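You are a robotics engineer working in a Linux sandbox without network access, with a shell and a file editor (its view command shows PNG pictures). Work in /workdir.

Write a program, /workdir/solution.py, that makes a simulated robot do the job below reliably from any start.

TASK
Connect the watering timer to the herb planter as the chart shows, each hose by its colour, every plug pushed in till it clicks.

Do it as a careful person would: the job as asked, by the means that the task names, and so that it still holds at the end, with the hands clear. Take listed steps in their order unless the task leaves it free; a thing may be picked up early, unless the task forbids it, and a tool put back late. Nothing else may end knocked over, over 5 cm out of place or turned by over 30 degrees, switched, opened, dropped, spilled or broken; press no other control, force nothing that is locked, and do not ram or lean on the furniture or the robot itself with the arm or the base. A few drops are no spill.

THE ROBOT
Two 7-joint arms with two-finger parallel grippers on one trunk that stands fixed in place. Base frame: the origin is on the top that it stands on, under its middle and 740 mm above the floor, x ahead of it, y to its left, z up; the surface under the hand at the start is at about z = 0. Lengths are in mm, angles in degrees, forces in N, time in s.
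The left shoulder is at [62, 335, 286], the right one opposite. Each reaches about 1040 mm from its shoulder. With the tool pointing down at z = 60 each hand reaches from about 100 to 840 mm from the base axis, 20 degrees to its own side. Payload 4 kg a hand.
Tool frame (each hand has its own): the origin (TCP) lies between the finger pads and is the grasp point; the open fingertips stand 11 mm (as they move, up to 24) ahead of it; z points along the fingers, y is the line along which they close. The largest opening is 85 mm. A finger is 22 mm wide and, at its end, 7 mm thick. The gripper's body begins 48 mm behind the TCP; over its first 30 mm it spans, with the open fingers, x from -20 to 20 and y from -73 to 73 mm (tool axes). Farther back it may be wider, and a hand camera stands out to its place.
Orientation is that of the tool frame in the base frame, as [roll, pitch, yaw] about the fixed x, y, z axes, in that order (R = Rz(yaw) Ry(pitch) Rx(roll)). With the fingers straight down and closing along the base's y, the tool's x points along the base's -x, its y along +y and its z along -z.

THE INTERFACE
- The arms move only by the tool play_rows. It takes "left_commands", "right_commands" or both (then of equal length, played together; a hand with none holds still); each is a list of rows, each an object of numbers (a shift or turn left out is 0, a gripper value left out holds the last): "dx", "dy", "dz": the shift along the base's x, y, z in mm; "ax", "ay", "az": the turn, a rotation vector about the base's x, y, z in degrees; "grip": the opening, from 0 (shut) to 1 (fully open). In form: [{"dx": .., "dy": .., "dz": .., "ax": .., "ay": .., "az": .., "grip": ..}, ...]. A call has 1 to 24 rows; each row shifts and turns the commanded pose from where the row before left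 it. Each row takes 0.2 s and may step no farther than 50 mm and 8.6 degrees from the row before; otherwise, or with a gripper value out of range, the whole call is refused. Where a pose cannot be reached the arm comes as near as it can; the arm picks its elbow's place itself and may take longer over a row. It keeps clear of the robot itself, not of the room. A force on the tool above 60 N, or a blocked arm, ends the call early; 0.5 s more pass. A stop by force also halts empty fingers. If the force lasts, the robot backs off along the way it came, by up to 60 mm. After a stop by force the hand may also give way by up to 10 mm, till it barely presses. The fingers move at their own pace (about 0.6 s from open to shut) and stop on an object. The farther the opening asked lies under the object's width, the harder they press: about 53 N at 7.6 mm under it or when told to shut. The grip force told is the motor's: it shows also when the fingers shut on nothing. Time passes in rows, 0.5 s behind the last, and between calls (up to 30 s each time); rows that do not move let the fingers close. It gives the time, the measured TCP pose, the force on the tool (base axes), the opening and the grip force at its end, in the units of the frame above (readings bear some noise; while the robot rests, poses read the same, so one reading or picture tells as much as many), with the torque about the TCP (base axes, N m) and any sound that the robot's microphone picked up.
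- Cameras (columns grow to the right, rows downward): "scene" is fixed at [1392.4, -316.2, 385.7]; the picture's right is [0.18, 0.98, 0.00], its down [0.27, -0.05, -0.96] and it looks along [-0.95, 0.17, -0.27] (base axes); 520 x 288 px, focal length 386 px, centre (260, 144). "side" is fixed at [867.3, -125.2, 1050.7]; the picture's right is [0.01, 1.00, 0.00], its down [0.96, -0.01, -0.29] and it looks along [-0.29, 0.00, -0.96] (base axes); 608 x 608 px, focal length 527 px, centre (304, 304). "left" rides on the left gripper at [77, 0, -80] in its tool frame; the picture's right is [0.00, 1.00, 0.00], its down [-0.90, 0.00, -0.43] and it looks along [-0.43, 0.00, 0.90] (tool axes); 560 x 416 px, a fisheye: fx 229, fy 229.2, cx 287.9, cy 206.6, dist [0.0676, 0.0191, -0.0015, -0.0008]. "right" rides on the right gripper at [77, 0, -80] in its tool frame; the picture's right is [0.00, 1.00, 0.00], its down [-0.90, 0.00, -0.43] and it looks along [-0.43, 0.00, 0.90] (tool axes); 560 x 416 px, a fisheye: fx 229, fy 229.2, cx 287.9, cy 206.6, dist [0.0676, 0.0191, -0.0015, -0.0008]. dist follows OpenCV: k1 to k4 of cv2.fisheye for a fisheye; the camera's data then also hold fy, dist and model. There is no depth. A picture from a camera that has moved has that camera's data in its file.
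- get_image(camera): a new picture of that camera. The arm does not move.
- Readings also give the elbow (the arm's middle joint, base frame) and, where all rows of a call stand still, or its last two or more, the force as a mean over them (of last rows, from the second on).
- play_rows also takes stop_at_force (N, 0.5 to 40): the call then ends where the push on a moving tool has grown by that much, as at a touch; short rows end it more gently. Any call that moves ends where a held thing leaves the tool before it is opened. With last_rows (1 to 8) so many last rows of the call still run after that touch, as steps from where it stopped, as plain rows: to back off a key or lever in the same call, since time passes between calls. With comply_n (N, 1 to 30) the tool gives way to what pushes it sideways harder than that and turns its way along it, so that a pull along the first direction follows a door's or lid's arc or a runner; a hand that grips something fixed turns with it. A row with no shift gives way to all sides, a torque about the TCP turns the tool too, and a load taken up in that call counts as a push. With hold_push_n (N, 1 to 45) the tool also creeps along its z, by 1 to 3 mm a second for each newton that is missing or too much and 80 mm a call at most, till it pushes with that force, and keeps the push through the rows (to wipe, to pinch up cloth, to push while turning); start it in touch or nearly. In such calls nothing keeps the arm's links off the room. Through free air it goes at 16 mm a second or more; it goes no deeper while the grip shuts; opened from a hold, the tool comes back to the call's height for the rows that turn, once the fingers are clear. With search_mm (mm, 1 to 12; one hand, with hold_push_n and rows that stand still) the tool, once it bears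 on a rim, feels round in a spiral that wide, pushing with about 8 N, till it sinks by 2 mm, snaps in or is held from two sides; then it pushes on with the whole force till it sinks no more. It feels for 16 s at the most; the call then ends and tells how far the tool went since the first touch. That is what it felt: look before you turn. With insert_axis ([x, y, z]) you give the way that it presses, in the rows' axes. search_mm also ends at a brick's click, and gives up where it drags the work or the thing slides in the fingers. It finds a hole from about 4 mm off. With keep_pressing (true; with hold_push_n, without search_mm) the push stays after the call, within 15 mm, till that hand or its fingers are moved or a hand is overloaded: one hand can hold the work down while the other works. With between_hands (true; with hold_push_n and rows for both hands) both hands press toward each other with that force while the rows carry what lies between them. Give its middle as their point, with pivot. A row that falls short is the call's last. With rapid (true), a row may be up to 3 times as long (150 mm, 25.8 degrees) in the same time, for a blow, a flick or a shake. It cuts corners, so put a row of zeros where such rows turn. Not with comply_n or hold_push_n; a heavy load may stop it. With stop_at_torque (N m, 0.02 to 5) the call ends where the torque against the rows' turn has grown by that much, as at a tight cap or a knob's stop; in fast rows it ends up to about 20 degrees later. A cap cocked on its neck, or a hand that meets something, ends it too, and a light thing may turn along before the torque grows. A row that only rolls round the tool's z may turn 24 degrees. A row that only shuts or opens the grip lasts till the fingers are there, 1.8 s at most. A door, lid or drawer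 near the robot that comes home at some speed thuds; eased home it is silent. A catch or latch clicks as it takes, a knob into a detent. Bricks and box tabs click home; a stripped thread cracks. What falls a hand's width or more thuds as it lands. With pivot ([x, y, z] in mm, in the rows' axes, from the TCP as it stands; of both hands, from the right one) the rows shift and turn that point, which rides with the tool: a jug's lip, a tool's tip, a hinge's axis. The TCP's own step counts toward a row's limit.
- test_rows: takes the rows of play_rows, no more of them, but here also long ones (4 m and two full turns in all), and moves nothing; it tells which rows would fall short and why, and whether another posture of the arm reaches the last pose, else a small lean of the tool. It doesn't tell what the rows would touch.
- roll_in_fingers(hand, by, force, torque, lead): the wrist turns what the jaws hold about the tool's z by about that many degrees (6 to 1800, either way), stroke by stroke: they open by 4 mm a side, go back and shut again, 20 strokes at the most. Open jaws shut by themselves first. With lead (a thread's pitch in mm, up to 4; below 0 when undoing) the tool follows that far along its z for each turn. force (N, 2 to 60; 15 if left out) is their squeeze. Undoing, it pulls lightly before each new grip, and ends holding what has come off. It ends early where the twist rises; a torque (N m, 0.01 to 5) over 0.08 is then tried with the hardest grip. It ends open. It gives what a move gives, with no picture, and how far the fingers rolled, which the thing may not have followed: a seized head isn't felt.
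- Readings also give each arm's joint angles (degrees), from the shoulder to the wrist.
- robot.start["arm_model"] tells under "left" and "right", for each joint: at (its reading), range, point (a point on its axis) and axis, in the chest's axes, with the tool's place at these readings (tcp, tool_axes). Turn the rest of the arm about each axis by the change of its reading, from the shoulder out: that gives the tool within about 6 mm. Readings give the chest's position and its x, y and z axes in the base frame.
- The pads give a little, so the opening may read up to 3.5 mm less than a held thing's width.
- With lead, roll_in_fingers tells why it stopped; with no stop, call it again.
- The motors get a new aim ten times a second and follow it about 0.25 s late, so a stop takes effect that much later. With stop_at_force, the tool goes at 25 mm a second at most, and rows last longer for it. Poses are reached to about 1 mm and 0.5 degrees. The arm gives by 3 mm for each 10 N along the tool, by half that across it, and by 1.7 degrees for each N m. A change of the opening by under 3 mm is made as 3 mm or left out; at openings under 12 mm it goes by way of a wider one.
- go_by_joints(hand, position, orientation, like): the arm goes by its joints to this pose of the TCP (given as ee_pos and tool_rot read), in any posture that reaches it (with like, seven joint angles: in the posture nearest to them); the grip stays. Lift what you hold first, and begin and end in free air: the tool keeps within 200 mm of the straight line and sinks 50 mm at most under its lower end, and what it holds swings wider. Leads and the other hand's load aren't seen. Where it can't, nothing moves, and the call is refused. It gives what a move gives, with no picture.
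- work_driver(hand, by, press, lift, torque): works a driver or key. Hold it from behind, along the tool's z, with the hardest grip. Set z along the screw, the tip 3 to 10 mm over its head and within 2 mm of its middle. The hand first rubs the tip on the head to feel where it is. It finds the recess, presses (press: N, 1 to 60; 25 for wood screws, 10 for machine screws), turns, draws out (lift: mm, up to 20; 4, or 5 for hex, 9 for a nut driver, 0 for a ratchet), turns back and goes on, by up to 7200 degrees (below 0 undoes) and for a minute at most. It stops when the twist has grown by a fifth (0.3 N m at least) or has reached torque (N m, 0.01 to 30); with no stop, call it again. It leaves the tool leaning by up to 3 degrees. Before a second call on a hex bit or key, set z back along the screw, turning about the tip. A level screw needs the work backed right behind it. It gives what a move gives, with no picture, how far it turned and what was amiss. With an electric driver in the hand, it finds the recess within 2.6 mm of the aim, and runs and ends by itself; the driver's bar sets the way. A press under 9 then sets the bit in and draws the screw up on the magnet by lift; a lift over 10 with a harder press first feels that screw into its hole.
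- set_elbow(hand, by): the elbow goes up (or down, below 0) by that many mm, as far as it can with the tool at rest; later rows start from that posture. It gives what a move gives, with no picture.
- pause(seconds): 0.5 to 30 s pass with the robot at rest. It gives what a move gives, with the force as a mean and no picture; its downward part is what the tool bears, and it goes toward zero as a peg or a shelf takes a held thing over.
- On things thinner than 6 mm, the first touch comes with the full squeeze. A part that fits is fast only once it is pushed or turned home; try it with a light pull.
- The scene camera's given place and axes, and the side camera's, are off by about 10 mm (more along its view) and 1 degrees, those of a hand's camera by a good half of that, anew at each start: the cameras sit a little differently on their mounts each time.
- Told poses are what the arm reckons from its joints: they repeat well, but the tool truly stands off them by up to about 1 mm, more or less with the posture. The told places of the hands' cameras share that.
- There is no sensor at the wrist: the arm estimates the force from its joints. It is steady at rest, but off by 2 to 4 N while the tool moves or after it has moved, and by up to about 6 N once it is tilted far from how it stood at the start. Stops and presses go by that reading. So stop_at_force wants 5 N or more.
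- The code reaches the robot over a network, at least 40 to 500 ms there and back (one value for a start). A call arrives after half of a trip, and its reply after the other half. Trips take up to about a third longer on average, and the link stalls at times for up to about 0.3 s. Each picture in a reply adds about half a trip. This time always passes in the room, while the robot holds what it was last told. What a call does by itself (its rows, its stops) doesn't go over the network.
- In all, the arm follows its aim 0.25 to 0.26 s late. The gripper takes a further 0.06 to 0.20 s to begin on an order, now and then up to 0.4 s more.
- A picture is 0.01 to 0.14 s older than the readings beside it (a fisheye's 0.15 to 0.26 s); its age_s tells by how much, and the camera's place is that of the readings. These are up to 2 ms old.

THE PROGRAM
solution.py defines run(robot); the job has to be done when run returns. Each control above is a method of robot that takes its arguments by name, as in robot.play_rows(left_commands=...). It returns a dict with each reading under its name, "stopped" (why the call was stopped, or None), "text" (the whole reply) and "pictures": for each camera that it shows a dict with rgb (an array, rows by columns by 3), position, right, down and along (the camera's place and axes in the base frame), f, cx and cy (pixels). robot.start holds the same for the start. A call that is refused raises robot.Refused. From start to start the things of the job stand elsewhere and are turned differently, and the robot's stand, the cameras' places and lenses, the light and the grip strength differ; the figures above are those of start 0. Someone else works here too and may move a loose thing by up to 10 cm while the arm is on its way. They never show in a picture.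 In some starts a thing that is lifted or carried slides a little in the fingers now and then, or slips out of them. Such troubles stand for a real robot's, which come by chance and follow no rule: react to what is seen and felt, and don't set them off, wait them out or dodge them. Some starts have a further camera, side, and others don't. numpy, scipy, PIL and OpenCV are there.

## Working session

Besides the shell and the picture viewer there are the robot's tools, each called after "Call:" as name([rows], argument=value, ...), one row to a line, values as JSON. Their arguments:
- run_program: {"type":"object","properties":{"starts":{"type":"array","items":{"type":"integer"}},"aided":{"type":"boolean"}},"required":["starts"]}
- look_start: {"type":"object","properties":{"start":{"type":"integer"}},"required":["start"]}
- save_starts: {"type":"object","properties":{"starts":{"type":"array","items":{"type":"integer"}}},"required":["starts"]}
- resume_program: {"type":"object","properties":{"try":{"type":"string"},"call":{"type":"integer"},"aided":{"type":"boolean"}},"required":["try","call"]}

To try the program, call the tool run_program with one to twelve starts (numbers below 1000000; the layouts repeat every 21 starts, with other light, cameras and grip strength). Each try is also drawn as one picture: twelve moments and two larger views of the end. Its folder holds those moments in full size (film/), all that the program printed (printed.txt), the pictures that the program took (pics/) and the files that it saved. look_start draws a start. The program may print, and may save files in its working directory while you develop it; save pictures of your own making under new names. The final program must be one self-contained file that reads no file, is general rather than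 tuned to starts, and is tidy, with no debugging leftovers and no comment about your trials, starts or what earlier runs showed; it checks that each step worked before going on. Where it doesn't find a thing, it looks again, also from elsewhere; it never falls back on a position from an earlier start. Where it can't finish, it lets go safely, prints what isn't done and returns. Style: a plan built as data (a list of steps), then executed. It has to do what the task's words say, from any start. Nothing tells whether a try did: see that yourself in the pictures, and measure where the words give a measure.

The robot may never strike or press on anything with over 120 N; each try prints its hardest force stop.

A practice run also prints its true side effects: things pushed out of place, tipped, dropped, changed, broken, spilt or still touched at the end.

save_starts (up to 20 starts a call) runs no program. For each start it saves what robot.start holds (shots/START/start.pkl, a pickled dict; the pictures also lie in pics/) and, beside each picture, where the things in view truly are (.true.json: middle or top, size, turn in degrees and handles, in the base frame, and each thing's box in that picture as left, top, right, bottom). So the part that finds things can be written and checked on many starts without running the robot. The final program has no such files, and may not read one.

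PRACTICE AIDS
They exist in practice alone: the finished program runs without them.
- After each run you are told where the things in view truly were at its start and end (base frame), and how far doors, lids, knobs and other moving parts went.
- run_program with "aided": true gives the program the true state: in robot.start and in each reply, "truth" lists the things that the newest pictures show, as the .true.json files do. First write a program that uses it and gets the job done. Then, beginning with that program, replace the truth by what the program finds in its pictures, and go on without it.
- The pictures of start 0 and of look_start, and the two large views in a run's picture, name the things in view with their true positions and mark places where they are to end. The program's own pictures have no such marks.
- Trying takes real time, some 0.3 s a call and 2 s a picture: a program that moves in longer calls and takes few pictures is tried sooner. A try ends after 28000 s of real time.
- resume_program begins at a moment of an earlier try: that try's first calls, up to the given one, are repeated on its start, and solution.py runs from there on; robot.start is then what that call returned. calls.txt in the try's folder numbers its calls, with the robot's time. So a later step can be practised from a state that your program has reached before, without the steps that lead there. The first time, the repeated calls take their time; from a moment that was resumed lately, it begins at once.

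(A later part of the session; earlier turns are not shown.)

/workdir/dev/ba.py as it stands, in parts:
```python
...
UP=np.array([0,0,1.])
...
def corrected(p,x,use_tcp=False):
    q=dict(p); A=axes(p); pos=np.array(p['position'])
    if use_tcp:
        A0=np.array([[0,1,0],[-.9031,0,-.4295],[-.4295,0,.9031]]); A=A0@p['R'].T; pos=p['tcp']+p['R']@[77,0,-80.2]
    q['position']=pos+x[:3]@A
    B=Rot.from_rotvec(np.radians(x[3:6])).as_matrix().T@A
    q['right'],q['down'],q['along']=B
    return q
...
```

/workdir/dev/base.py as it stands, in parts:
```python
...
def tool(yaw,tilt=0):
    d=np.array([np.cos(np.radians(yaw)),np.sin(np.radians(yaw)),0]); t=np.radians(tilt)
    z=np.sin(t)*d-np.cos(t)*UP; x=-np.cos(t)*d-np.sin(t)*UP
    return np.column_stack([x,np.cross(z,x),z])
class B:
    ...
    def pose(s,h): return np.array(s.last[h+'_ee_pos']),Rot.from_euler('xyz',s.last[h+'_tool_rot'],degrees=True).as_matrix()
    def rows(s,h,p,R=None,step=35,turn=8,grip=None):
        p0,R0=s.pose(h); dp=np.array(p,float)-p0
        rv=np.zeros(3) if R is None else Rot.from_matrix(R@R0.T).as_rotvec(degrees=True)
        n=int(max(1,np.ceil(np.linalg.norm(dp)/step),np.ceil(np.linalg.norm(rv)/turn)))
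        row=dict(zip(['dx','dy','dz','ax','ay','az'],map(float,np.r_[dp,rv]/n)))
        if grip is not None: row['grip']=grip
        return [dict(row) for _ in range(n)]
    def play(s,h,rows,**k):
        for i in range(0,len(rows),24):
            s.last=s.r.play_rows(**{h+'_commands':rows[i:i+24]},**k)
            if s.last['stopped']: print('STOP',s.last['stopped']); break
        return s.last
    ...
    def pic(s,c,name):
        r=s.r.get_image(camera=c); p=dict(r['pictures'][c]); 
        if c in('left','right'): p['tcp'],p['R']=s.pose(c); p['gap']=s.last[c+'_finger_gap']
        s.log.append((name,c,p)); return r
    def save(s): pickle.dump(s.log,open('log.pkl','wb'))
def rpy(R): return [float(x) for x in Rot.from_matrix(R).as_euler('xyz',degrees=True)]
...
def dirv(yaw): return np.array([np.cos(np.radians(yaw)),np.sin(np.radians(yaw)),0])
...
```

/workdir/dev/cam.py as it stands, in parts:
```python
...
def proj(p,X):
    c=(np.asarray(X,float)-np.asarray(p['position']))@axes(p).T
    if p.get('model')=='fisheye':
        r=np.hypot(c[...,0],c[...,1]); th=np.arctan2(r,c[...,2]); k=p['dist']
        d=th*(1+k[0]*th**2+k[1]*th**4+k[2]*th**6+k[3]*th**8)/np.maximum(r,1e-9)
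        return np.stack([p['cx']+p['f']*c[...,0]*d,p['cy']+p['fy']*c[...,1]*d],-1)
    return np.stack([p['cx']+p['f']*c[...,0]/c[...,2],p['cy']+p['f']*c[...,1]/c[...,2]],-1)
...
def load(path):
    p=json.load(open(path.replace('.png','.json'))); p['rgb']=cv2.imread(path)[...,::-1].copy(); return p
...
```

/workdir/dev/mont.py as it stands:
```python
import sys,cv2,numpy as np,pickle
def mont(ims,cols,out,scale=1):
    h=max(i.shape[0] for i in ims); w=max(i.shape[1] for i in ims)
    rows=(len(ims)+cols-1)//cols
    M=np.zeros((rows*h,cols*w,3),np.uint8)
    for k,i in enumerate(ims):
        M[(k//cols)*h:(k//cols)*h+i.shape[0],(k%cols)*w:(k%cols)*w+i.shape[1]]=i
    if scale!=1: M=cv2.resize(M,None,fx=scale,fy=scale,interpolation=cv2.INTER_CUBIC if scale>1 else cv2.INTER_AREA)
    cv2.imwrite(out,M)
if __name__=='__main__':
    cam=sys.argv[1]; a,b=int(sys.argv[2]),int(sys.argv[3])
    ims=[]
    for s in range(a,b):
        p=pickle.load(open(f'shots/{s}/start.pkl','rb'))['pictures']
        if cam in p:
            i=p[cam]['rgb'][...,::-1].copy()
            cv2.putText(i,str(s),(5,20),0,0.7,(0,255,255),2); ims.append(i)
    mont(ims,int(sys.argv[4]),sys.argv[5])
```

Call:
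resume_program(try="runs/005_start0", call=21, aided=true)

```text
start 0: the program ran to its end; ended at 72 s after 30 calls; force stops 0; side effects: none; picture: runs/007_start0/film.png
truly, at the start (base frame, mm): red hose middle [571.0, -129.0, 3.0]; red hose plug middle [784.0, -350.0, 8.0], turned -136.0 degrees; red hose plug middle [359.0, 92.0, 8.0], turned -136.0 degrees; blue hose middle [527.0, -3.0, 3.0]; blue hose plug middle [755.0, -207.0, 8.0], turned -132.0 degrees; blue hose plug middle [298.0, 202.0, 8.0], turned -132.0 degrees; yellow hose middle [448.0, -53.0, 3.0]; yellow hose plug middle [644.0, -289.0, 8.0], turned -140.0 degrees; yellow hose plug middle [252.0, 183.0, 8.0], turned -140.0 degrees; watering chart middle [397.0, -503.0, 133.0], turned 140.0 degrees
truly, at the end (base frame, mm): red hose middle [571.0, -129.0, 3.0]; red hose plug middle [784.0, -350.0, 8.0], turned -136.0 degrees; red hose plug middle [359.0, 92.0, 8.0], turned -136.0 degrees; blue hose middle [527.0, -3.0, 3.0]; blue hose plug middle [755.0, -207.0, 8.0], turned -132.0 degrees; blue hose plug middle [298.0, 202.0, 8.0], turned -132.0 degrees; yellow hose middle [443.0, -18.0, 12.0]; yellow hose plug middle [526.0, -251.0, 46.0], turned 136.0 degrees; yellow hose plug middle [236.0, 202.0, 9.0], turned -143.0 degrees; watering chart middle [397.0, -503.0, 133.0], turned 140.0 degrees
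in depth -0.1 z 65.2 [179.9, 15.0, 44.8] Fn -1.5 Fu 0.5 Fz 0.5 [] []
[([532.0, -244.0, 45.0], 135.0, 90)]
in depth 1.4 z 65.0 [179.9, 15.0, 44.8] Fn -2.0 Fu 0.1 Fz 0.6 [] []
[([531.0, -245.0, 45.0], 135.0, 90)]
in depth 3.8 z 65.0 [179.7, 14.9, 44.9] Fn -0.4 Fu 1.9 Fz 0.2 [] []
[([530.0, -247.0, 45.0], 135.0, 90)]
in depth 4.1 z 65.1 [179.8, 14.8, 45.0] Fn 1.7 Fu 1.4 Fz 0.7 [] []
[([530.0, -248.0, 45.0], 135.0, 90)]
in depth 4.5 z 65.2 [179.7, 14.6, 45.0] Fn 2.7 Fu 2.1 Fz 0.4 [] []
[([530.0, -248.0, 45.0], 135.0, 89)]
in depth 5.0 z 65.4 [179.6, 14.4, 45.1] Fn 4.8 Fu 2.2 Fz 0.0 [] []
[([529.0, -248.0, 45.0], 136.0, 89)]
in depth 5.6 z 65.5 [179.7, 14.2, 45.1] Fn 6.0 Fu 1.6 Fz -0.7 [] []
[([529.0, -249.0, 45.0], 136.0, 89)]
in depth 7.2 z 65.4 [179.7, 14.2, 45.1] Fn 6.0 Fu 2.9 Fz -1.4 [] []
[([527.0, -250.0, 45.0], 136.0, 89)]
in depth 7.6 z 65.5 [179.7, 14.2, 45.1] Fn 6.7 Fu 2.4 Fz -1.2 [] []
[([527.0, -250.0, 45.0], 136.0, 89)]
in depth 9.0 z 65.6 [179.6, 14.1, 45.1] Fn 7.9 Fu 3.0 Fz -1.8 [] []
[([527.0, -251.0, 45.0], 136.0, 89)]
in depth 9.5 z 65.9 [179.5, 13.7, 45.2] Fn 10.3 Fu 3.6 Fz -2.3 [] []
[([526.0, -251.0, 46.0], 136.0, 89)]
in depth 9.5 z 65.9 [179.6, 13.6, 45.2] Fn 12.2 Fu 3.1 Fz -2.9 [] []
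[([526.0, -251.0, 46.0], 136.0, 88)]
right -> [ 535.7 -240.6  146. ] got [530.0, -246.1, 145.4] [179.8, 14.9, 44.8] q [26.7, 41.5, 21.0, 80.6, -5.2, 72.2, 37.7] el [313.0, -209.0, 599.9] F [0.6, -0.6, 0.1] gap 29.6 t 65.8
right -> [ 593.8 -212.5   75. ] got [594.0, -213.0, 75.3] [179.9, 10.4, -25.0] q [24.0, 53.5, 30.4, 72.4, -30.5, 71.3, -14.4] el [373.0, -197.0, 534.0] F [-0.7, 0.0, 1.2] gap 85.3 t 68.7
right -> [ 558.4 -276.1  165. ] got [558.1, -275.6, 164.7] [-179.9, -0.2, -24.8] q [28.7, 36.6, 37.2, 89.0, -24.1, 62.4, -10.6] el [286.1, -214.0, 621.0] F [-0.2, -0.3, -0.6] gap 85.3 t 71.1
```

View /workdir/dev/a.png

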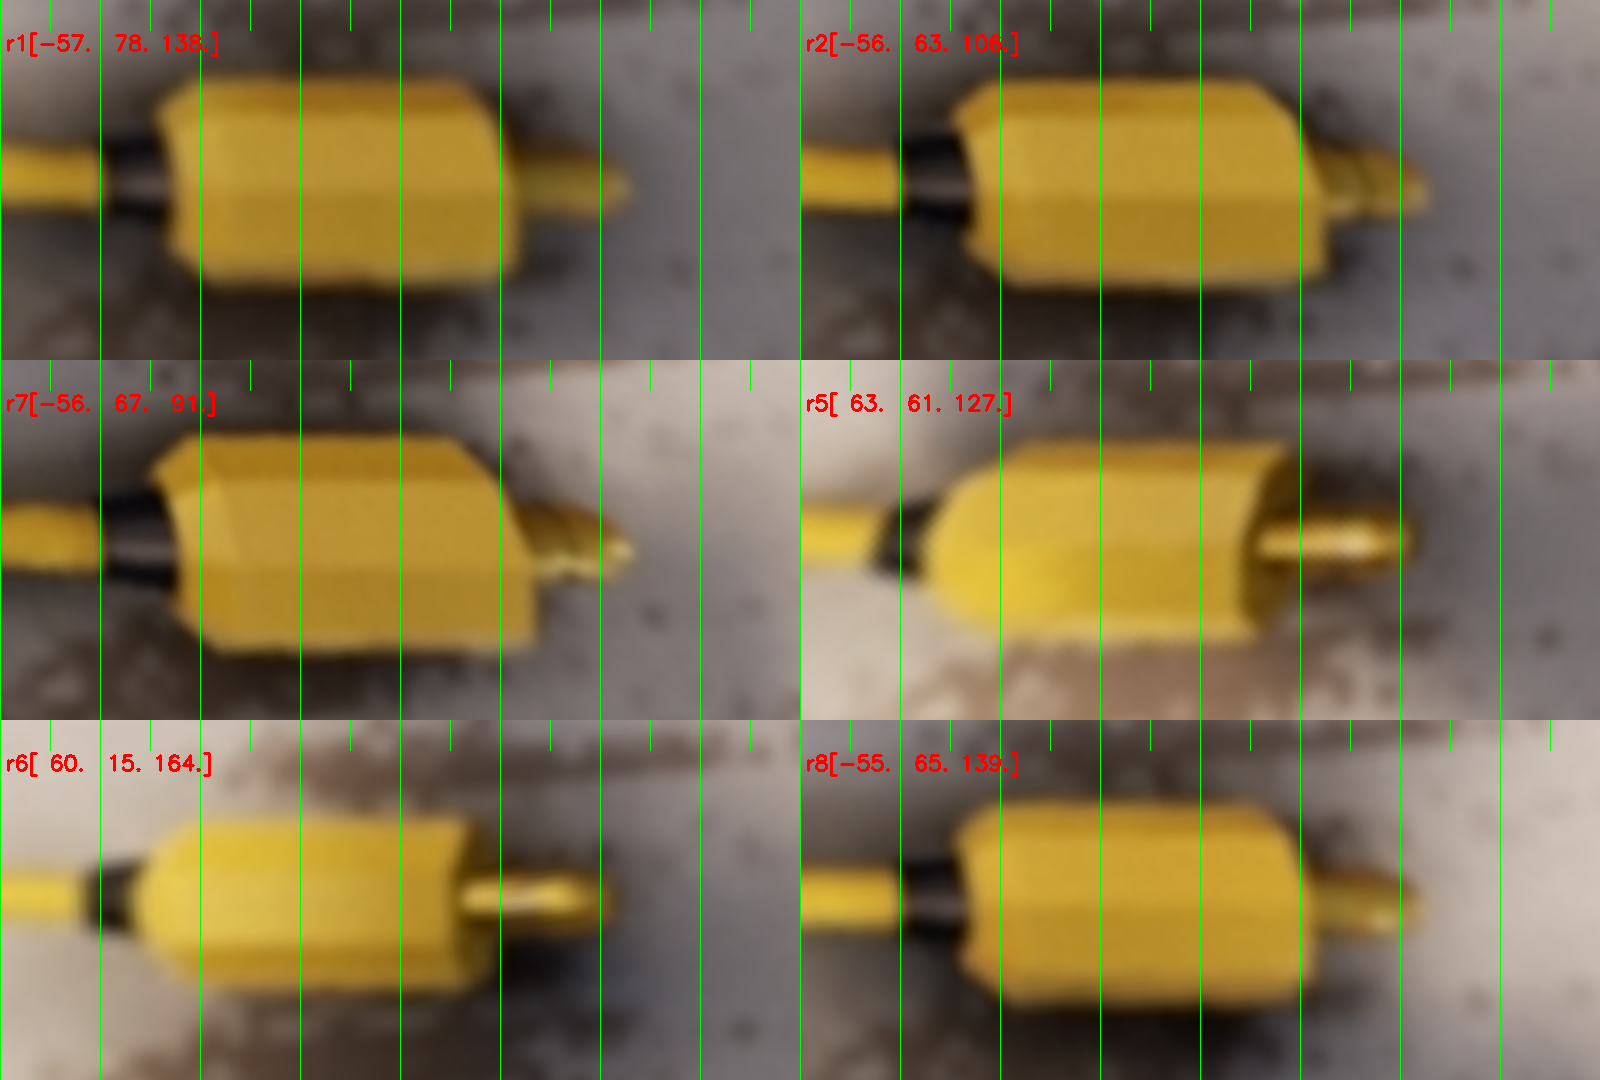

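```bash
cd /workdir/dev; python3 - <<'E'
from ba import *
from mont import mont
L={n:p for n,c,p in pickle.load(open('../runs/007_start0/log.pkl','rb'))}
x=np.array([ 0.5,-2.47,1.7,-0.03,0.05,0.43])
c=np.array([515.9,-261.4,44.5]); d=np.array([-.7071,-.7071,0]); e=np.cross(UP,d)
ims=[]
for n in ('a','b'):
    p=corrected(L[n],x,True)
    A,B=np.meshgrid(np.arange(-60,20,.1),np.arange(28,-28,-.1))
    X=c+A[...,None]*d+B[...,None]*e
    uv=proj(p,X).astype(np.float32); im=cv2.remap(p['rgb'],uv[...,0],uv[...,1],cv2.INTER_CUBIC)[...,::-1].copy()
    for k in range(0,800,50): cv2.line(im,(k,0),(k,30 if k%100 else 200),(0,255,0),1)
    cv2.putText(im,n+str((p['position']-c)@np.array([d,e,UP]).T//1),(5,50),0,.7,(0,0,255),2)
    ims.append(im); ims.append(cv2.resize(p['rgb'][...,::-1],None,fx=1.35,fy=1.35))
mont(ims,2,'a.png')
E
```

```text
(no output)
```

View /workdir/dev/a.png

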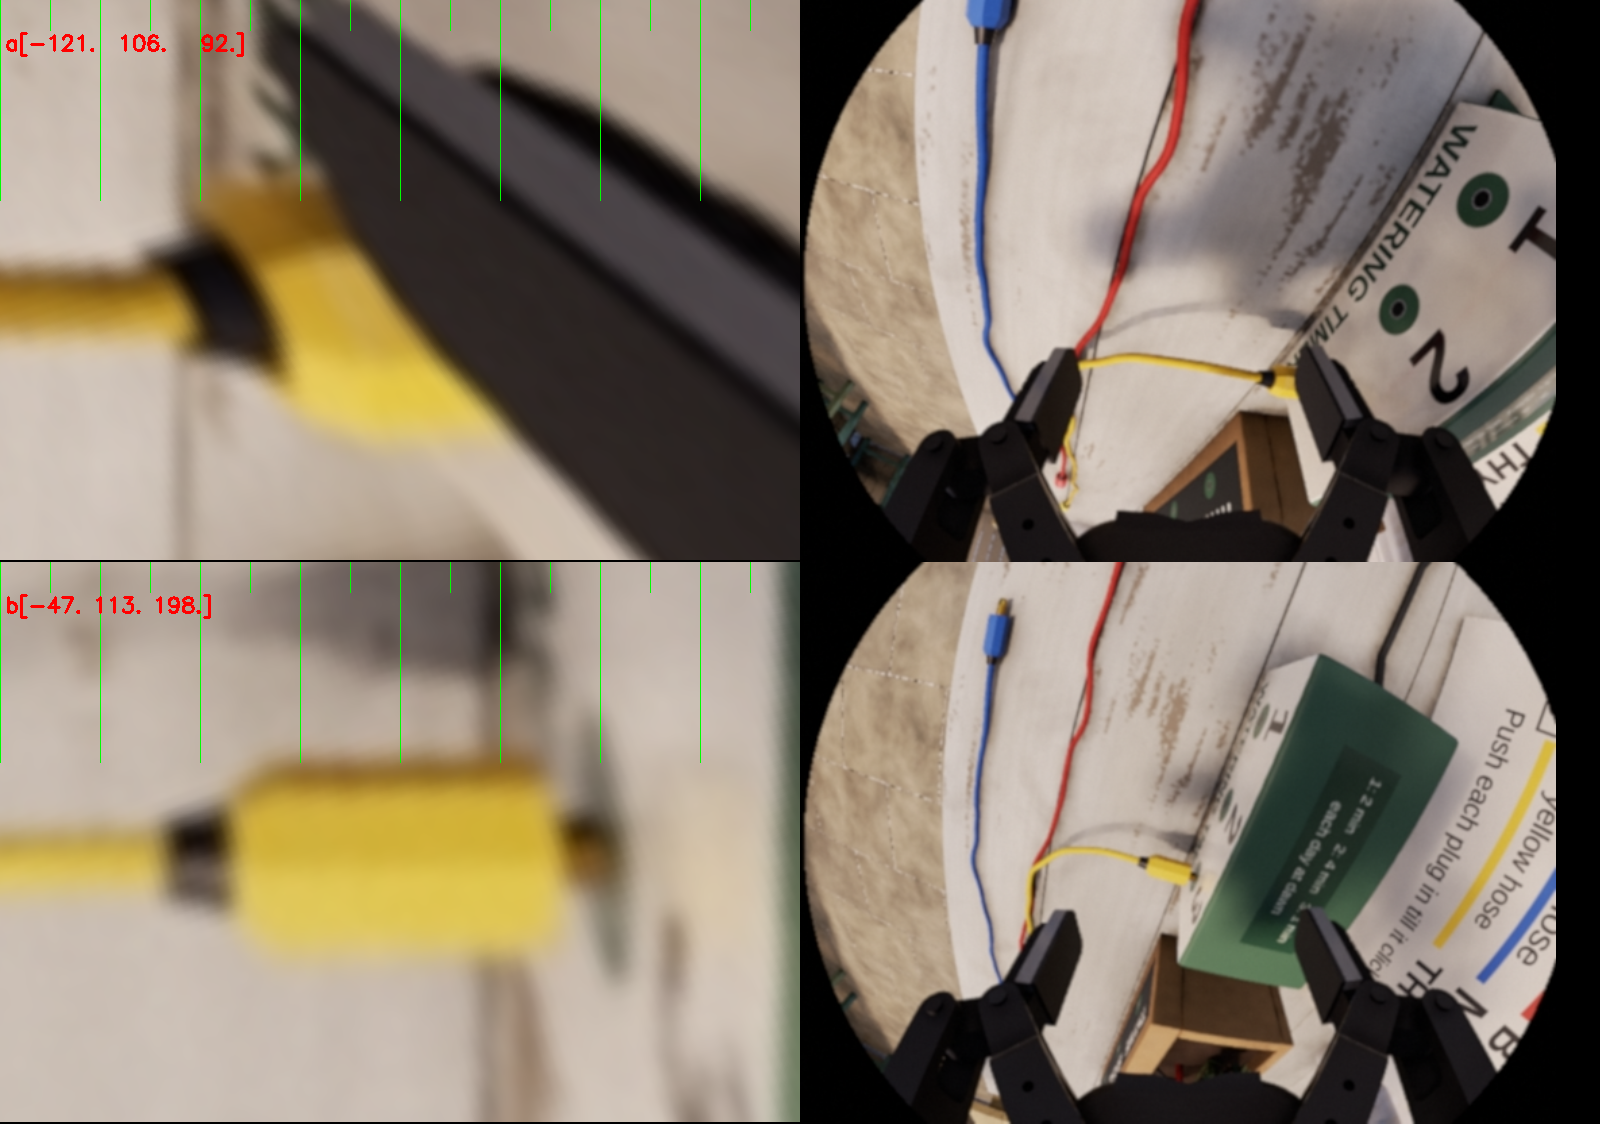

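```bash
cd /workdir; cat dev/base.py > solution.py; cat >> solution.py <<'E'
def run(robot):
    b=B(robot); h='right'
    n=dirv(45); u=dirv(-45); p=np.array([542.5,-234.0,64.8]); S=np.array([516,-262,45.])
    def rep(tag):
        L=b.last; F=np.array(L[h+'_wrist_force'])
        print(tag,'t',L['time_s'],'depth %.1f'%((p-b.pose(h)[0])@n),'z',L[h+'_ee_pos'][2],L[h+'_tool_rot'],'Fn %.1f Fu %.1f Fz %.1f'%(F@n,F@u,F[2]),[l for l in L['text'].split('\n') if not l.startswith(('left','right','chest','time'))],[k for k in L if k not in robot.start])
        print('   ',b.truth('yellow',S))
    ax=[float(-x) for x in n]
    b.play(h,[{}]*10,hold_push_n=12,insert_axis=ax); rep('hold12')
    b.play(h,[{}]*10,hold_push_n=25,insert_axis=ax); rep('hold25')
    b.play(h,[{}]*15,hold_push_n=45,insert_axis=ax); rep('hold45')
    tip=[float(x) for x in S-b.pose(h)[0]]
    def turn(v): return dict(ax=float(v[0]),ay=float(v[1]),az=float(v[2]))
    for v in (u*1.5,-u*1.5,UP*1.5,-UP*1.5):
        b.play(h,[turn(v)]*3+[{}]*3,hold_push_n=35,insert_axis=ax,pivot=tip); rep('wig')
        b.play(h,[turn(-v)]*3+[{}]*3,hold_push_n=35,insert_axis=ax,pivot=tip); rep('back')
    b.play(h,[{}]*10,hold_push_n=45,insert_axis=ax,search_mm=3); rep('search')
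    b.save()
E
```

```text
(no output)
```

Call:
resume_program(try="runs/005_start0", call=21, aided=true)

```text
start 0: the program ran to its end; ended at 89 s after 24 calls; force stops 0; side effects: herbs yellow hose a is still touched; picture: runs/008_start0/film.png
truly, at the start (base frame, mm): red hose middle [571.0, -129.0, 3.0]; red hose plug middle [784.0, -350.0, 8.0], turned -136.0 degrees; red hose plug middle [359.0, 92.0, 8.0], turned -136.0 degrees; blue hose middle [527.0, -3.0, 3.0]; blue hose plug middle [755.0, -207.0, 8.0], turned -132.0 degrees; blue hose plug middle [298.0, 202.0, 8.0], turned -132.0 degrees; yellow hose middle [448.0, -53.0, 3.0]; yellow hose plug middle [644.0, -289.0, 8.0], turned -140.0 degrees; yellow hose plug middle [252.0, 183.0, 8.0], turned -140.0 degrees; watering chart middle [397.0, -503.0, 133.0], turned 140.0 degrees
truly, at the end (base frame, mm): red hose middle [571.0, -129.0, 3.0]; red hose plug middle [784.0, -350.0, 8.0], turned -136.0 degrees; red hose plug middle [359.0, 92.0, 8.0], turned -136.0 degrees; blue hose middle [527.0, -3.0, 3.0]; blue hose plug middle [755.0, -207.0, 8.0], turned -132.0 degrees; blue hose plug middle [298.0, 202.0, 8.0], turned -132.0 degrees; yellow hose middle [441.0, -19.0, 11.0]; yellow hose plug middle [522.0, -255.0, 45.0], turned 137.0 degrees; yellow hose plug middle [236.0, 202.0, 9.0], turned -143.0 degrees; watering chart middle [397.0, -503.0, 133.0], turned 140.0 degrees
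hold12 t 43.1 depth 9.5 z 66.0 [179.6, 13.5, 45.2] Fn 11.9 Fu 2.1 Fz -4.3 [] []
    [([526.0, -251.0, 46.0], 136.0, 88)]
hold25 t 46.3 depth 10.3 z 66.5 [179.3, 12.4, 45.4] Fn 24.7 Fu 2.8 Fz -6.2 [] []
    [([526.0, -252.0, 46.0], 136.0, 87)]
STOP stopped in row 15 (right hand): the arm was blocked; the commanded pose is now the measured one
hold45 t 51.0 depth 13.3 z 67.6 [178.5, 8.8, 45.6] Fn 2.0 Fu -0.8 Fz -1.1 ['stops so far: 1', 'stopped in row 15 (right hand): the arm was blocked; the commanded pose is now the measured one'] ['stops so far', 'stopped in row 15 (right hand)']
    [([526.0, -252.0, 46.0], 136.0, 86)]
wig t 53.4 depth 16.7 z 68.9 [178.0, 1.6, 46.0] Fn 34.0 Fu 4.5 Fz -13.8 ['stops so far: 1'] ['stops so far']
    [([526.0, -252.0, 46.0], 136.0, 85)]
back t 56.0 depth 16.0 z 68.3 [177.6, 5.2, 46.3] Fn 33.5 Fu 2.4 Fz -8.0 ['stops so far: 1'] ['stops so far']
    [([525.0, -252.0, 46.0], 136.0, 87)]
wig t 58.4 depth 19.6 z 66.9 [177.8, 9.5, 46.1] Fn 33.4 Fu 0.8 Fz -7.3 ['heard: snap', 'stops so far: 1'] ['heard', 'stops so far']
    [([522.0, -255.0, 45.0], 136.0, 90)]
back t 60.8 depth 21.8 z 68.0 [177.6, 5.6, 46.1] Fn 35.5 Fu 1.3 Fz -11.9 ['stops so far: 1'] ['stops so far']
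    [([522.0, -255.0, 45.0], 136.0, 89)]
wig t 63.3 depth 21.9 z 67.9 [177.5, 5.6, 48.9] Fn 35.5 Fu 1.6 Fz -10.7 ['stops so far: 1'] ['stops so far']
    [([522.0, -255.0, 45.0], 138.0, 89)]
back t 65.7 depth 22.4 z 68.1 [177.6, 5.1, 46.3] Fn 34.6 Fu 0.1 Fz -11.3 ['stops so far: 1'] ['stops so far']
    [([522.0, -255.0, 45.0], 136.0, 88)]
wig t 68.0 depth 22.3 z 68.0 [178.0, 5.3, 43.0] Fn 35.4 Fu 1.6 Fz -9.7 ['stops so far: 1'] ['stops so far']
    [([523.0, -256.0, 45.0], 134.0, 89)]
back t 70.5 depth 22.5 z 68.1 [177.6, 5.5, 46.0] Fn 35.4 Fu 2.3 Fz -9.8 ['stops so far: 1'] ['stops so far']
    [([522.0, -255.0, 45.0], 136.0, 89)]
STOP stopped in row 10 (right hand): it sank and bears again, or is held from two sides; the commanded pose is now the measured one
search t 88.2 depth 21.3 z 67.1 [178.4, 8.9, 46.9] Fn 0.1 Fu -0.4 Fz 0.9 ['the right tool went since the first touch: [0.8, 0.9, -0.9]', 'stops so far: 1', 'stopped in row 10 (right hand): it sank and bears again, or is held from two sides; the commanded pose is now the measured one'] ['the right tool went since the first touch', 'stops so far', 'stopped in row 10 (right hand)']
    [([522.0, -255.0, 45.0], 137.0, 90)]
```

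```bash
cd /workdir; cat runs/008*/printed.txt
```

```text
hold12 t 43.1 depth 9.5 z 66.0 [179.6, 13.5, 45.2] Fn 11.9 Fu 2.1 Fz -4.3 [] []
    [([526.0, -251.0, 46.0], 136.0, 88)]
hold25 t 46.3 depth 10.3 z 66.5 [179.3, 12.4, 45.4] Fn 24.7 Fu 2.8 Fz -6.2 [] []
    [([526.0, -252.0, 46.0], 136.0, 87)]
STOP stopped in row 15 (right hand): the arm was blocked; the commanded pose is now the measured one
hold45 t 51.0 depth 13.3 z 67.6 [178.5, 8.8, 45.6] Fn 2.0 Fu -0.8 Fz -1.1 ['stops so far: 1', 'stopped in row 15 (right hand): the arm was blocked; the commanded pose is now the measured one'] ['stops so far', 'stopped in row 15 (right hand)']
    [([526.0, -252.0, 46.0], 136.0, 86)]
wig t 53.4 depth 16.7 z 68.9 [178.0, 1.6, 46.0] Fn 34.0 Fu 4.5 Fz -13.8 ['stops so far: 1'] ['stops so far']
    [([526.0, -252.0, 46.0], 136.0, 85)]
back t 56.0 depth 16.0 z 68.3 [177.6, 5.2, 46.3] Fn 33.5 Fu 2.4 Fz -8.0 ['stops so far: 1'] ['stops so far']
    [([525.0, -252.0, 46.0], 136.0, 87)]
wig t 58.4 depth 19.6 z 66.9 [177.8, 9.5, 46.1] Fn 33.4 Fu 0.8 Fz -7.3 ['heard: snap', 'stops so far: 1'] ['heard', 'stops so far']
    [([522.0, -255.0, 45.0], 136.0, 90)]
back t 60.8 depth 21.8 z 68.0 [177.6, 5.6, 46.1] Fn 35.5 Fu 1.3 Fz -11.9 ['stops so far: 1'] ['stops so far']
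    [([522.0, -255.0, 45.0], 136.0, 89)]
wig t 63.3 depth 21.9 z 67.9 [177.5, 5.6, 48.9] Fn 35.5 Fu 1.6 Fz -10.7 ['stops so far: 1'] ['stops so far']
    [([522.0, -255.0, 45.0], 138.0, 89)]
back t 65.7 depth 22.4 z 68.1 [177.6, 5.1, 46.3] Fn 34.6 Fu 0.1 Fz -11.3 ['stops so far: 1'] ['stops so far']
    [([522.0, -255.0, 45.0], 136.0, 88)]
wig t 68.0 depth 22.3 z 68.0 [178.0, 5.3, 43.0] Fn 35.4 Fu 1.6 Fz -9.7 ['stops so far: 1'] ['stops so far']
    [([523.0, -256.0, 45.0], 134.0, 89)]
back t 70.5 depth 22.5 z 68.1 [177.6, 5.5, 46.0] Fn 35.4 Fu 2.3 Fz -9.8 ['stops so far: 1'] ['stops so far']
    [([522.0, -255.0, 45.0], 136.0, 89)]
STOP stopped in row 10 (right hand): it sank and bears again, or is held from two sides; the commanded pose is now the measured one
search t 88.2 depth 21.3 z 67.1 [178.4, 8.9, 46.9] Fn 0.1 Fu -0.4 Fz 0.9 ['the right tool went since the first touch: [0.8, 0.9, -0.9]', 'stops so far: 1', 'stopped in row 10 (right hand): it sank and bears again, or is held from two sides; the commanded pose is now the measured one'] ['the right tool went since the first touch', 'stops so far', 'stopped in row 10 (right hand)']
    [([522.0, -255.0, 45.0], 137.0, 90)]
```

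```bash
cd /workdir; cat dev/base.py > solution.py; cat >> solution.py <<'E'
def run(robot):
    b=B(robot); h='right'
    n=dirv(45); u=dirv(-45)
    T=np.array([558.1,-304,45.]); P=np.array([318.3,-63.5,45.])
    b.last=robot.go_by_joints(hand='left',position=[400,250,280],orientation=rpy(tool(180)),like=[20,10,0,100,0,70,-45])
    b.last=robot.go_by_joints(hand='right',position=[600,-250,200],orientation=rpy(tool(-60)),like=[10,30,0,70,0,80,100])
    def go(p,R=None,**k): b.play(h,b.rows(h,p,R,**k))
    def pick(c,yaw,tilt):
        d=dirv(yaw); R=tool(yaw,tilt); g=np.array(c)-d*11
        tip=g+R[:,2]*((8-1.2-11*np.sin(np.radians(tilt)))/np.cos(np.radians(tilt)))
        p=tip-R[:,2]*23.5
        go(p+UP*50,R,grip=.38)
        go(p,R,step=15)
        b.play(h,[{'grip':0}]+[{}]*2); b.brief(h,'shut'); b.pic(h,'shut%d'%tilt)
        p,R=b.pose(h)
        return R.T@(np.array(c)+d*22.5-p)
    def ins(S,tipT,tag,tilt):
        R0=tool(-135,tilt); p=S-R0@tipT
        go(b.pose(h)[0]+UP*50,step=20)
        go(p+n*40+UP*10,R0,step=20); b.pic(h,'front%d'%tilt)
        go(p+n*4,R0,step=10); b.pic(h,'near%d'%tilt)
        F0=np.array(b.last[h+'_wrist_force'])
        for i in range(18):
            p,R=b.pose(h); arm=R@tipT; e=S-(p+arm); depth=e@n; e-=depth*n
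            F=np.array(b.last[h+'_wrist_force'])-F0
            w=Rot.from_matrix(R0@R.T).as_rotvec()
            print(tag,'depth %.1f eu %.1f ez %.1f'%(depth,e@u,e[2]),'pitch %.1f yaw %.1f roll %.1f'%tuple(np.degrees([w@u,w[2],w@n])),'Fn %.1f Fu %.1f Fz %.1f'%(F@n,F@u,F[2]),b.last.get('heard'),b.truth(tag,S) if i%3==0 and i else '')
            if b.last.get('heard') or F@n>44 or b.last['stopped']: break
            a=4 if depth<4 else 3
            if depth>3: w=w-u*a/445*.8
            dp=-n*a+e*(.7 if depth<3 else .3)-np.cross(w,arm)
            b.play(h,[dict(zip(['dx','dy','dz','ax','ay','az'],map(float,np.r_[dp,np.degrees(w)]/2)))]*2)
        print(b.truth(tag,S)); b.pic(h,'in%d'%tilt)
        b.play(h,[{'grip':.35}]+[{}]*2); b.brief(h,'open')
        go(b.pose(h)[0]+UP*70+n*30,step=15); print(b.truth(tag,S))
    t=pick([644,-289,8],-50,15); ins(T-u*60,t,'yellow',15)
    c,y,_=b.truth('blue',[755,-207,8])[0]
    t=pick(c,y+90,8); ins(T,t,'blue',8)
    c,y,_=b.truth('red',[784,-350,8])[0]
    t=pick(c,y+90,3); ins(T+u*60,t,'red',3)
    b.save()
E
```

```text
(no output)
```

Call:
run_program(starts=[0,21], aided=true)

```text
start 0: the program ran to its end; ended at 111 s after 85 calls; force stops 0; side effects: none; picture: runs/009_start0/film.png
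truly, at the start (base frame, mm): red hose middle [571.0, -129.0, 3.0]; red hose plug middle [784.0, -350.0, 8.0], turned -136.0 degrees; red hose plug middle [359.0, 92.0, 8.0], turned -136.0 degrees; blue hose middle [527.0, -3.0, 3.0]; blue hose plug middle [755.0, -207.0, 8.0], turned -132.0 degrees; blue hose plug middle [298.0, 202.0, 8.0], turned -132.0 degrees; yellow hose middle [448.0, -53.0, 3.0]; yellow hose plug middle [644.0, -289.0, 8.0], turned -140.0 degrees; yellow hose plug middle [252.0, 183.0, 8.0], turned -140.0 degrees; watering chart middle [397.0, -503.0, 133.0], turned 140.0 degrees
truly, at the end (base frame, mm): red hose middle [544.0, -97.0, 11.0]; red hose plug middle [607.0, -341.0, 45.0], turned 135.0 degrees; red hose plug middle [333.0, 115.0, 9.0], turned -136.0 degrees; blue hose middle [518.0, -43.0, 11.0]; blue hose plug middle [565.0, -298.0, 45.0], turned 135.0 degrees; blue hose plug middle [321.0, 183.0, 9.0], turned -129.0 degrees; yellow hose middle [442.0, -20.0, 11.0]; yellow hose plug middle [522.0, -256.0, 45.0], turned 135.0 degrees; yellow hose plug middle [237.0, 201.0, 9.0], turned -142.0 degrees; watering chart middle [397.0, -503.0, 133.0], turned 140.0 degrees
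1 None [([572.0, -291.0, 45.0], 135.0, 90)]
blue depth 7.3 eu -0.0 ez -0.4 pitch 0.4 yaw 0.1 roll -0.0 Fn 6.7 Fu 2.1 Fz -3.8 None 
blue depth 7.8 eu 0.0 ez -0.3 pitch 0.1 yaw -0.0 roll 0.0 Fn 9.8 Fu 1.8 Fz -3.1 None 
blue depth 8.4 eu -0.0 ez 0.1 pitch -0.2 yaw -0.1 roll 0.1 Fn 13.8 Fu 1.8 Fz -2.9 None [([569.0, -294.0, 45.0], 135.0, 90)]
blue depth 8.9 eu -0.0 ez 0.1 pitch 0.2 yaw -0.1 roll 0.1 Fn 15.9 Fu 2.2 Fz -4.1 None 
blue depth 9.6 eu 0.2 ez -0.2 pitch -0.2 yaw -0.2 roll 0.2 Fn 20.0 Fu 2.3 Fz -6.0 None 
blue depth 12.5 eu -0.0 ez 0.0 pitch 0.4 yaw 0.1 roll 0.1 Fn 19.8 Fu 2.5 Fz -8.3 snap [([565.0, -298.0, 45.0], 135.0, 91)]
[([565.0, -298.0, 45.0], 135.0, 91)]
open [574.3, -288.0, 62.6] [179.9, 8.5, 44.8] F [-0.4, 0.6, 0.1] T [-0.18, 0.11, -0.16] gap 29.6 0.0 None {'left_mean force': [-1.74, -0.14, -1.34], 'right_mean force': [-0.24, 0.83, 0.15]}
[([565.0, -298.0, 45.0], 135.0, 91)]
shut [776.9, -341.5, 26.4] [-180.0, 3.3, 133.8] F [-0.6, -0.5, 0.5] T [0.04, -0.06, -0.08] gap 16.1 53.0 None {'left_mean force': [-1.79, -0.17, -1.36], 'right_mean force': [-0.68, -0.58, 0.25]}
red depth -3.5 eu 0.4 ez 0.2 pitch 0.0 yaw -0.0 roll 0.1 Fn 0.0 Fu 0.0 Fz 0.0 None 
red depth 1.0 eu 0.2 ez 0.2 pitch -0.3 yaw 0.0 roll -0.2 Fn -0.0 Fu -1.1 Fz 1.2 None 
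red depth 3.0 eu 0.7 ez -0.0 pitch 0.0 yaw 0.0 roll -0.0 Fn 2.1 Fu 0.1 Fz 1.3 None 
red depth 4.1 eu 0.6 ez -0.0 pitch -0.0 yaw -0.3 roll 0.0 Fn 5.9 Fu 0.6 Fz -1.1 None [([614.0, -333.0, 45.0], 135.0, 90)]
red depth 5.0 eu 0.9 ez 0.1 pitch 0.2 yaw -0.0 roll 0.2 Fn 9.3 Fu 1.2 Fz -2.1 None 
red depth 8.3 eu 0.8 ez -0.0 pitch 0.2 yaw 0.2 roll -0.3 Fn 8.6 Fu -0.3 Fz -3.1 None 
red depth 8.5 eu 0.7 ez -0.1 pitch 0.1 yaw -0.2 roll 0.0 Fn 12.5 Fu -0.5 Fz -3.6 None [([611.0, -336.0, 45.0], 135.0, 90)]
red depth 8.9 eu 0.7 ez -0.2 pitch -0.1 yaw -0.2 roll -0.0 Fn 14.6 Fu -0.9 Fz -2.6 None 
red depth 9.2 eu 0.6 ez -0.1 pitch -0.1 yaw -0.3 roll 0.3 Fn 18.5 Fu 0.2 Fz -3.7 None 
red depth 9.8 eu 0.5 ez 0.0 pitch -0.1 yaw -0.0 roll 0.1 Fn 23.5 Fu -0.8 Fz -5.1 None [([610.0, -337.0, 45.0], 135.0, 90)]
red depth 10.3 eu 0.5 ez -0.0 pitch 0.2 yaw 0.2 roll -0.1 Fn 27.2 Fu 0.7 Fz -6.4 None 
red depth 14.6 eu 0.7 ez 0.0 pitch 0.3 yaw -0.0 roll 0.1 Fn 24.0 Fu 1.1 Fz -5.1 snap 
[([607.0, -341.0, 45.0], 135.0, 90)]
open [614.0, -332.8, 63.3] [-180.0, 3.3, 45.0] F [1.3, -0.7, 0.3] T [0.1, 0.39, -0.24] gap 29.6 0.1 None {'left_mean force': [-1.2, 0.26, -0.97], 'right_mean force': [1.28, -0.57, 0.38]}
[([607.0, -341.0, 45.0], 135.0, 90)]

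start 21: the program ran to its end; ended at 106 s after 100 calls; force stops 0; side effects: none; picture: runs/009_start21/film.png
truly, at the start (base frame, mm): red hose middle [571.0, -129.0, 3.0]; red hose plug middle [784.0, -350.0, 8.0], turned -136.0 degrees; red hose plug middle [359.0, 92.0, 8.0], turned -136.0 degrees; blue hose middle [527.0, -3.0, 3.0]; blue hose plug middle [755.0, -207.0, 8.0], turned -132.0 degrees; blue hose plug middle [298.0, 202.0, 8.0], turned -132.0 degrees; yellow hose middle [448.0, -53.0, 3.0]; yellow hose plug middle [644.0, -289.0, 8.0], turned -140.0 degrees; yellow hose plug middle [252.0, 183.0, 8.0], turned -140.0 degrees; watering chart middle [397.0, -503.0, 133.0], turned 140.0 degrees
truly, at the end (base frame, mm): red hose middle [543.0, -96.0, 11.0]; red hose plug middle [607.0, -341.0, 45.0], turned 135.0 degrees; red hose plug middle [332.0, 116.0, 9.0], turned -136.0 degrees; blue hose middle [517.0, -43.0, 11.0]; blue hose plug middle [565.0, -298.0, 45.0], turned 135.0 degrees; blue hose plug middle [321.0, 183.0, 9.0], turned -130.0 degrees; yellow hose middle [442.0, -20.0, 11.0]; yellow hose plug middle [522.0, -256.0, 45.0], turned 135.0 degrees; yellow hose plug middle [236.0, 201.0, 9.0], turned -142.0 degrees; watering chart middle [397.0, -503.0, 133.0], turned 140.0 degrees
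([567.0, -295.0, 45.0], 135.0, 89)]
blue depth 15.1 eu -0.5 ez -0.3 pitch 0.5 yaw -0.1 roll -0.1 Fn 37.8 Fu -1.9 Fz -5.5 snap 
[([565.0, -298.0, 45.0], 135.0, 90)]
open [565.4, -290.3, 63.5] [-179.0, 10.0, 45.1] F [24.4, 25.7, -5.4] T [0.92, -0.46, 0.12] gap 29.7 0.1 None {'left_mean force': [0.46, 1.33, 0.92], 'right_mean force': [24.88, 26.16, -5.74]}
[([565.0, -298.0, 45.0], 135.0, 90)]
shut [776.1, -341.7, 25.5] [180.0, 3.0, 134.0] F [-0.1, 1.0, 0.1] T [-0.01, -0.1, -0.02] gap 16.1 51.6 None {'left_mean force': [0.43, 1.44, 0.96], 'right_mean force': [-0.17, 0.99, 0.23]}
red depth -3.1 eu -0.3 ez 0.3 pitch 0.1 yaw 0.3 roll -0.0 Fn 0.0 Fu 0.0 Fz 0.0 None 
red depth 0.1 eu -0.1 ez -0.3 pitch 0.2 yaw -0.2 roll 0.0 Fn -0.0 Fu 0.3 Fz 0.5 None 
red depth 2.6 eu 0.0 ez -0.1 pitch -0.3 yaw 0.1 roll 0.1 Fn 3.5 Fu 0.7 Fz -0.6 None 
red depth 3.3 eu -0.1 ez 0.0 pitch -0.7 yaw -0.3 roll 0.2 Fn 7.7 Fu 1.3 Fz -3.1 None [([614.0, -333.0, 45.0], 136.0, 89)]
red depth 4.4 eu 0.0 ez -0.2 pitch 0.1 yaw -0.1 roll -0.1 Fn 12.4 Fu 1.4 Fz -2.2 None 
red depth 4.3 eu 0.0 ez -0.1 pitch -0.2 yaw -0.2 roll -0.0 Fn 14.4 Fu 2.0 Fz -3.1 None 
red depth 7.4 eu -0.1 ez -0.1 pitch 0.2 yaw -0.2 roll 0.2 Fn 14.8 Fu 1.1 Fz -2.4 None [([611.0, -336.0, 45.0], 135.0, 90)]
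red depth 7.6 eu -0.1 ez -0.2 pitch 0.2 yaw 0.1 roll -0.1 Fn 17.2 Fu 2.6 Fz -4.1 None 
red depth 8.4 eu -0.0 ez 0.0 pitch -0.2 yaw -0.1 roll -0.0 Fn 21.6 Fu 3.5 Fz -4.1 None 
red depth 8.5 eu 0.0 ez 0.0 pitch 0.3 yaw -0.0 roll 0.3 Fn 26.4 Fu 4.3 Fz -6.5 None [([611.0, -337.0, 45.0], 135.0, 90)]
red depth 9.5 eu -0.0 ez 0.1 pitch -0.1 yaw -0.1 roll -0.0 Fn 27.8 Fu 5.0 Fz -6.5 None 
red depth 9.7 eu -0.1 ez 0.0 pitch 0.1 yaw -0.1 roll 0.0 Fn 31.5 Fu 6.1 Fz -9.1 None 
red depth 9.7 eu -0.1 ez -0.0 pitch -0.3 yaw -0.3 roll 0.2 Fn 34.9 Fu 5.6 Fz -8.7 None [([610.0, -337.0, 45.0], 136.0, 90)]
red depth 9.8 eu -0.0 ez -0.1 pitch 0.1 yaw -0.2 roll 0.1 Fn 36.6 Fu 3.9 Fz -7.6 None 
red depth 9.7 eu -0.1 ez -0.1 pitch 0.1 yaw -0.1 roll 0.2 Fn 38.8 Fu 1.8 Fz -7.3 None 
red depth 10.0 eu -0.1 ez -0.0 pitch -0.1 yaw 0.3 roll 0.1 Fn 40.1 Fu 0.8 Fz -7.7 None [([610.0, -338.0, 45.0], 135.0, 90)]
red depth 15.4 eu -0.2 ez 0.0 pitch 0.3 yaw 0.0 roll -0.2 Fn 39.8 Fu 0.8 Fz -7.3 snap 
[([607.0, -341.0, 45.0], 135.0, 90)]
open [607.4, -335.1, 61.8] [-179.2, 5.0, 45.1] F [25.6, 25.4, -6.6] T [0.44, -0.2, -0.01] gap 29.3 0.1 None {'left_mean force': [0.49, 1.35, 1.1], 'right_mean force': [26.93, 26.02, -6.7]}
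[([607.0, -341.0, 45.0], 135.0, 90)]
```

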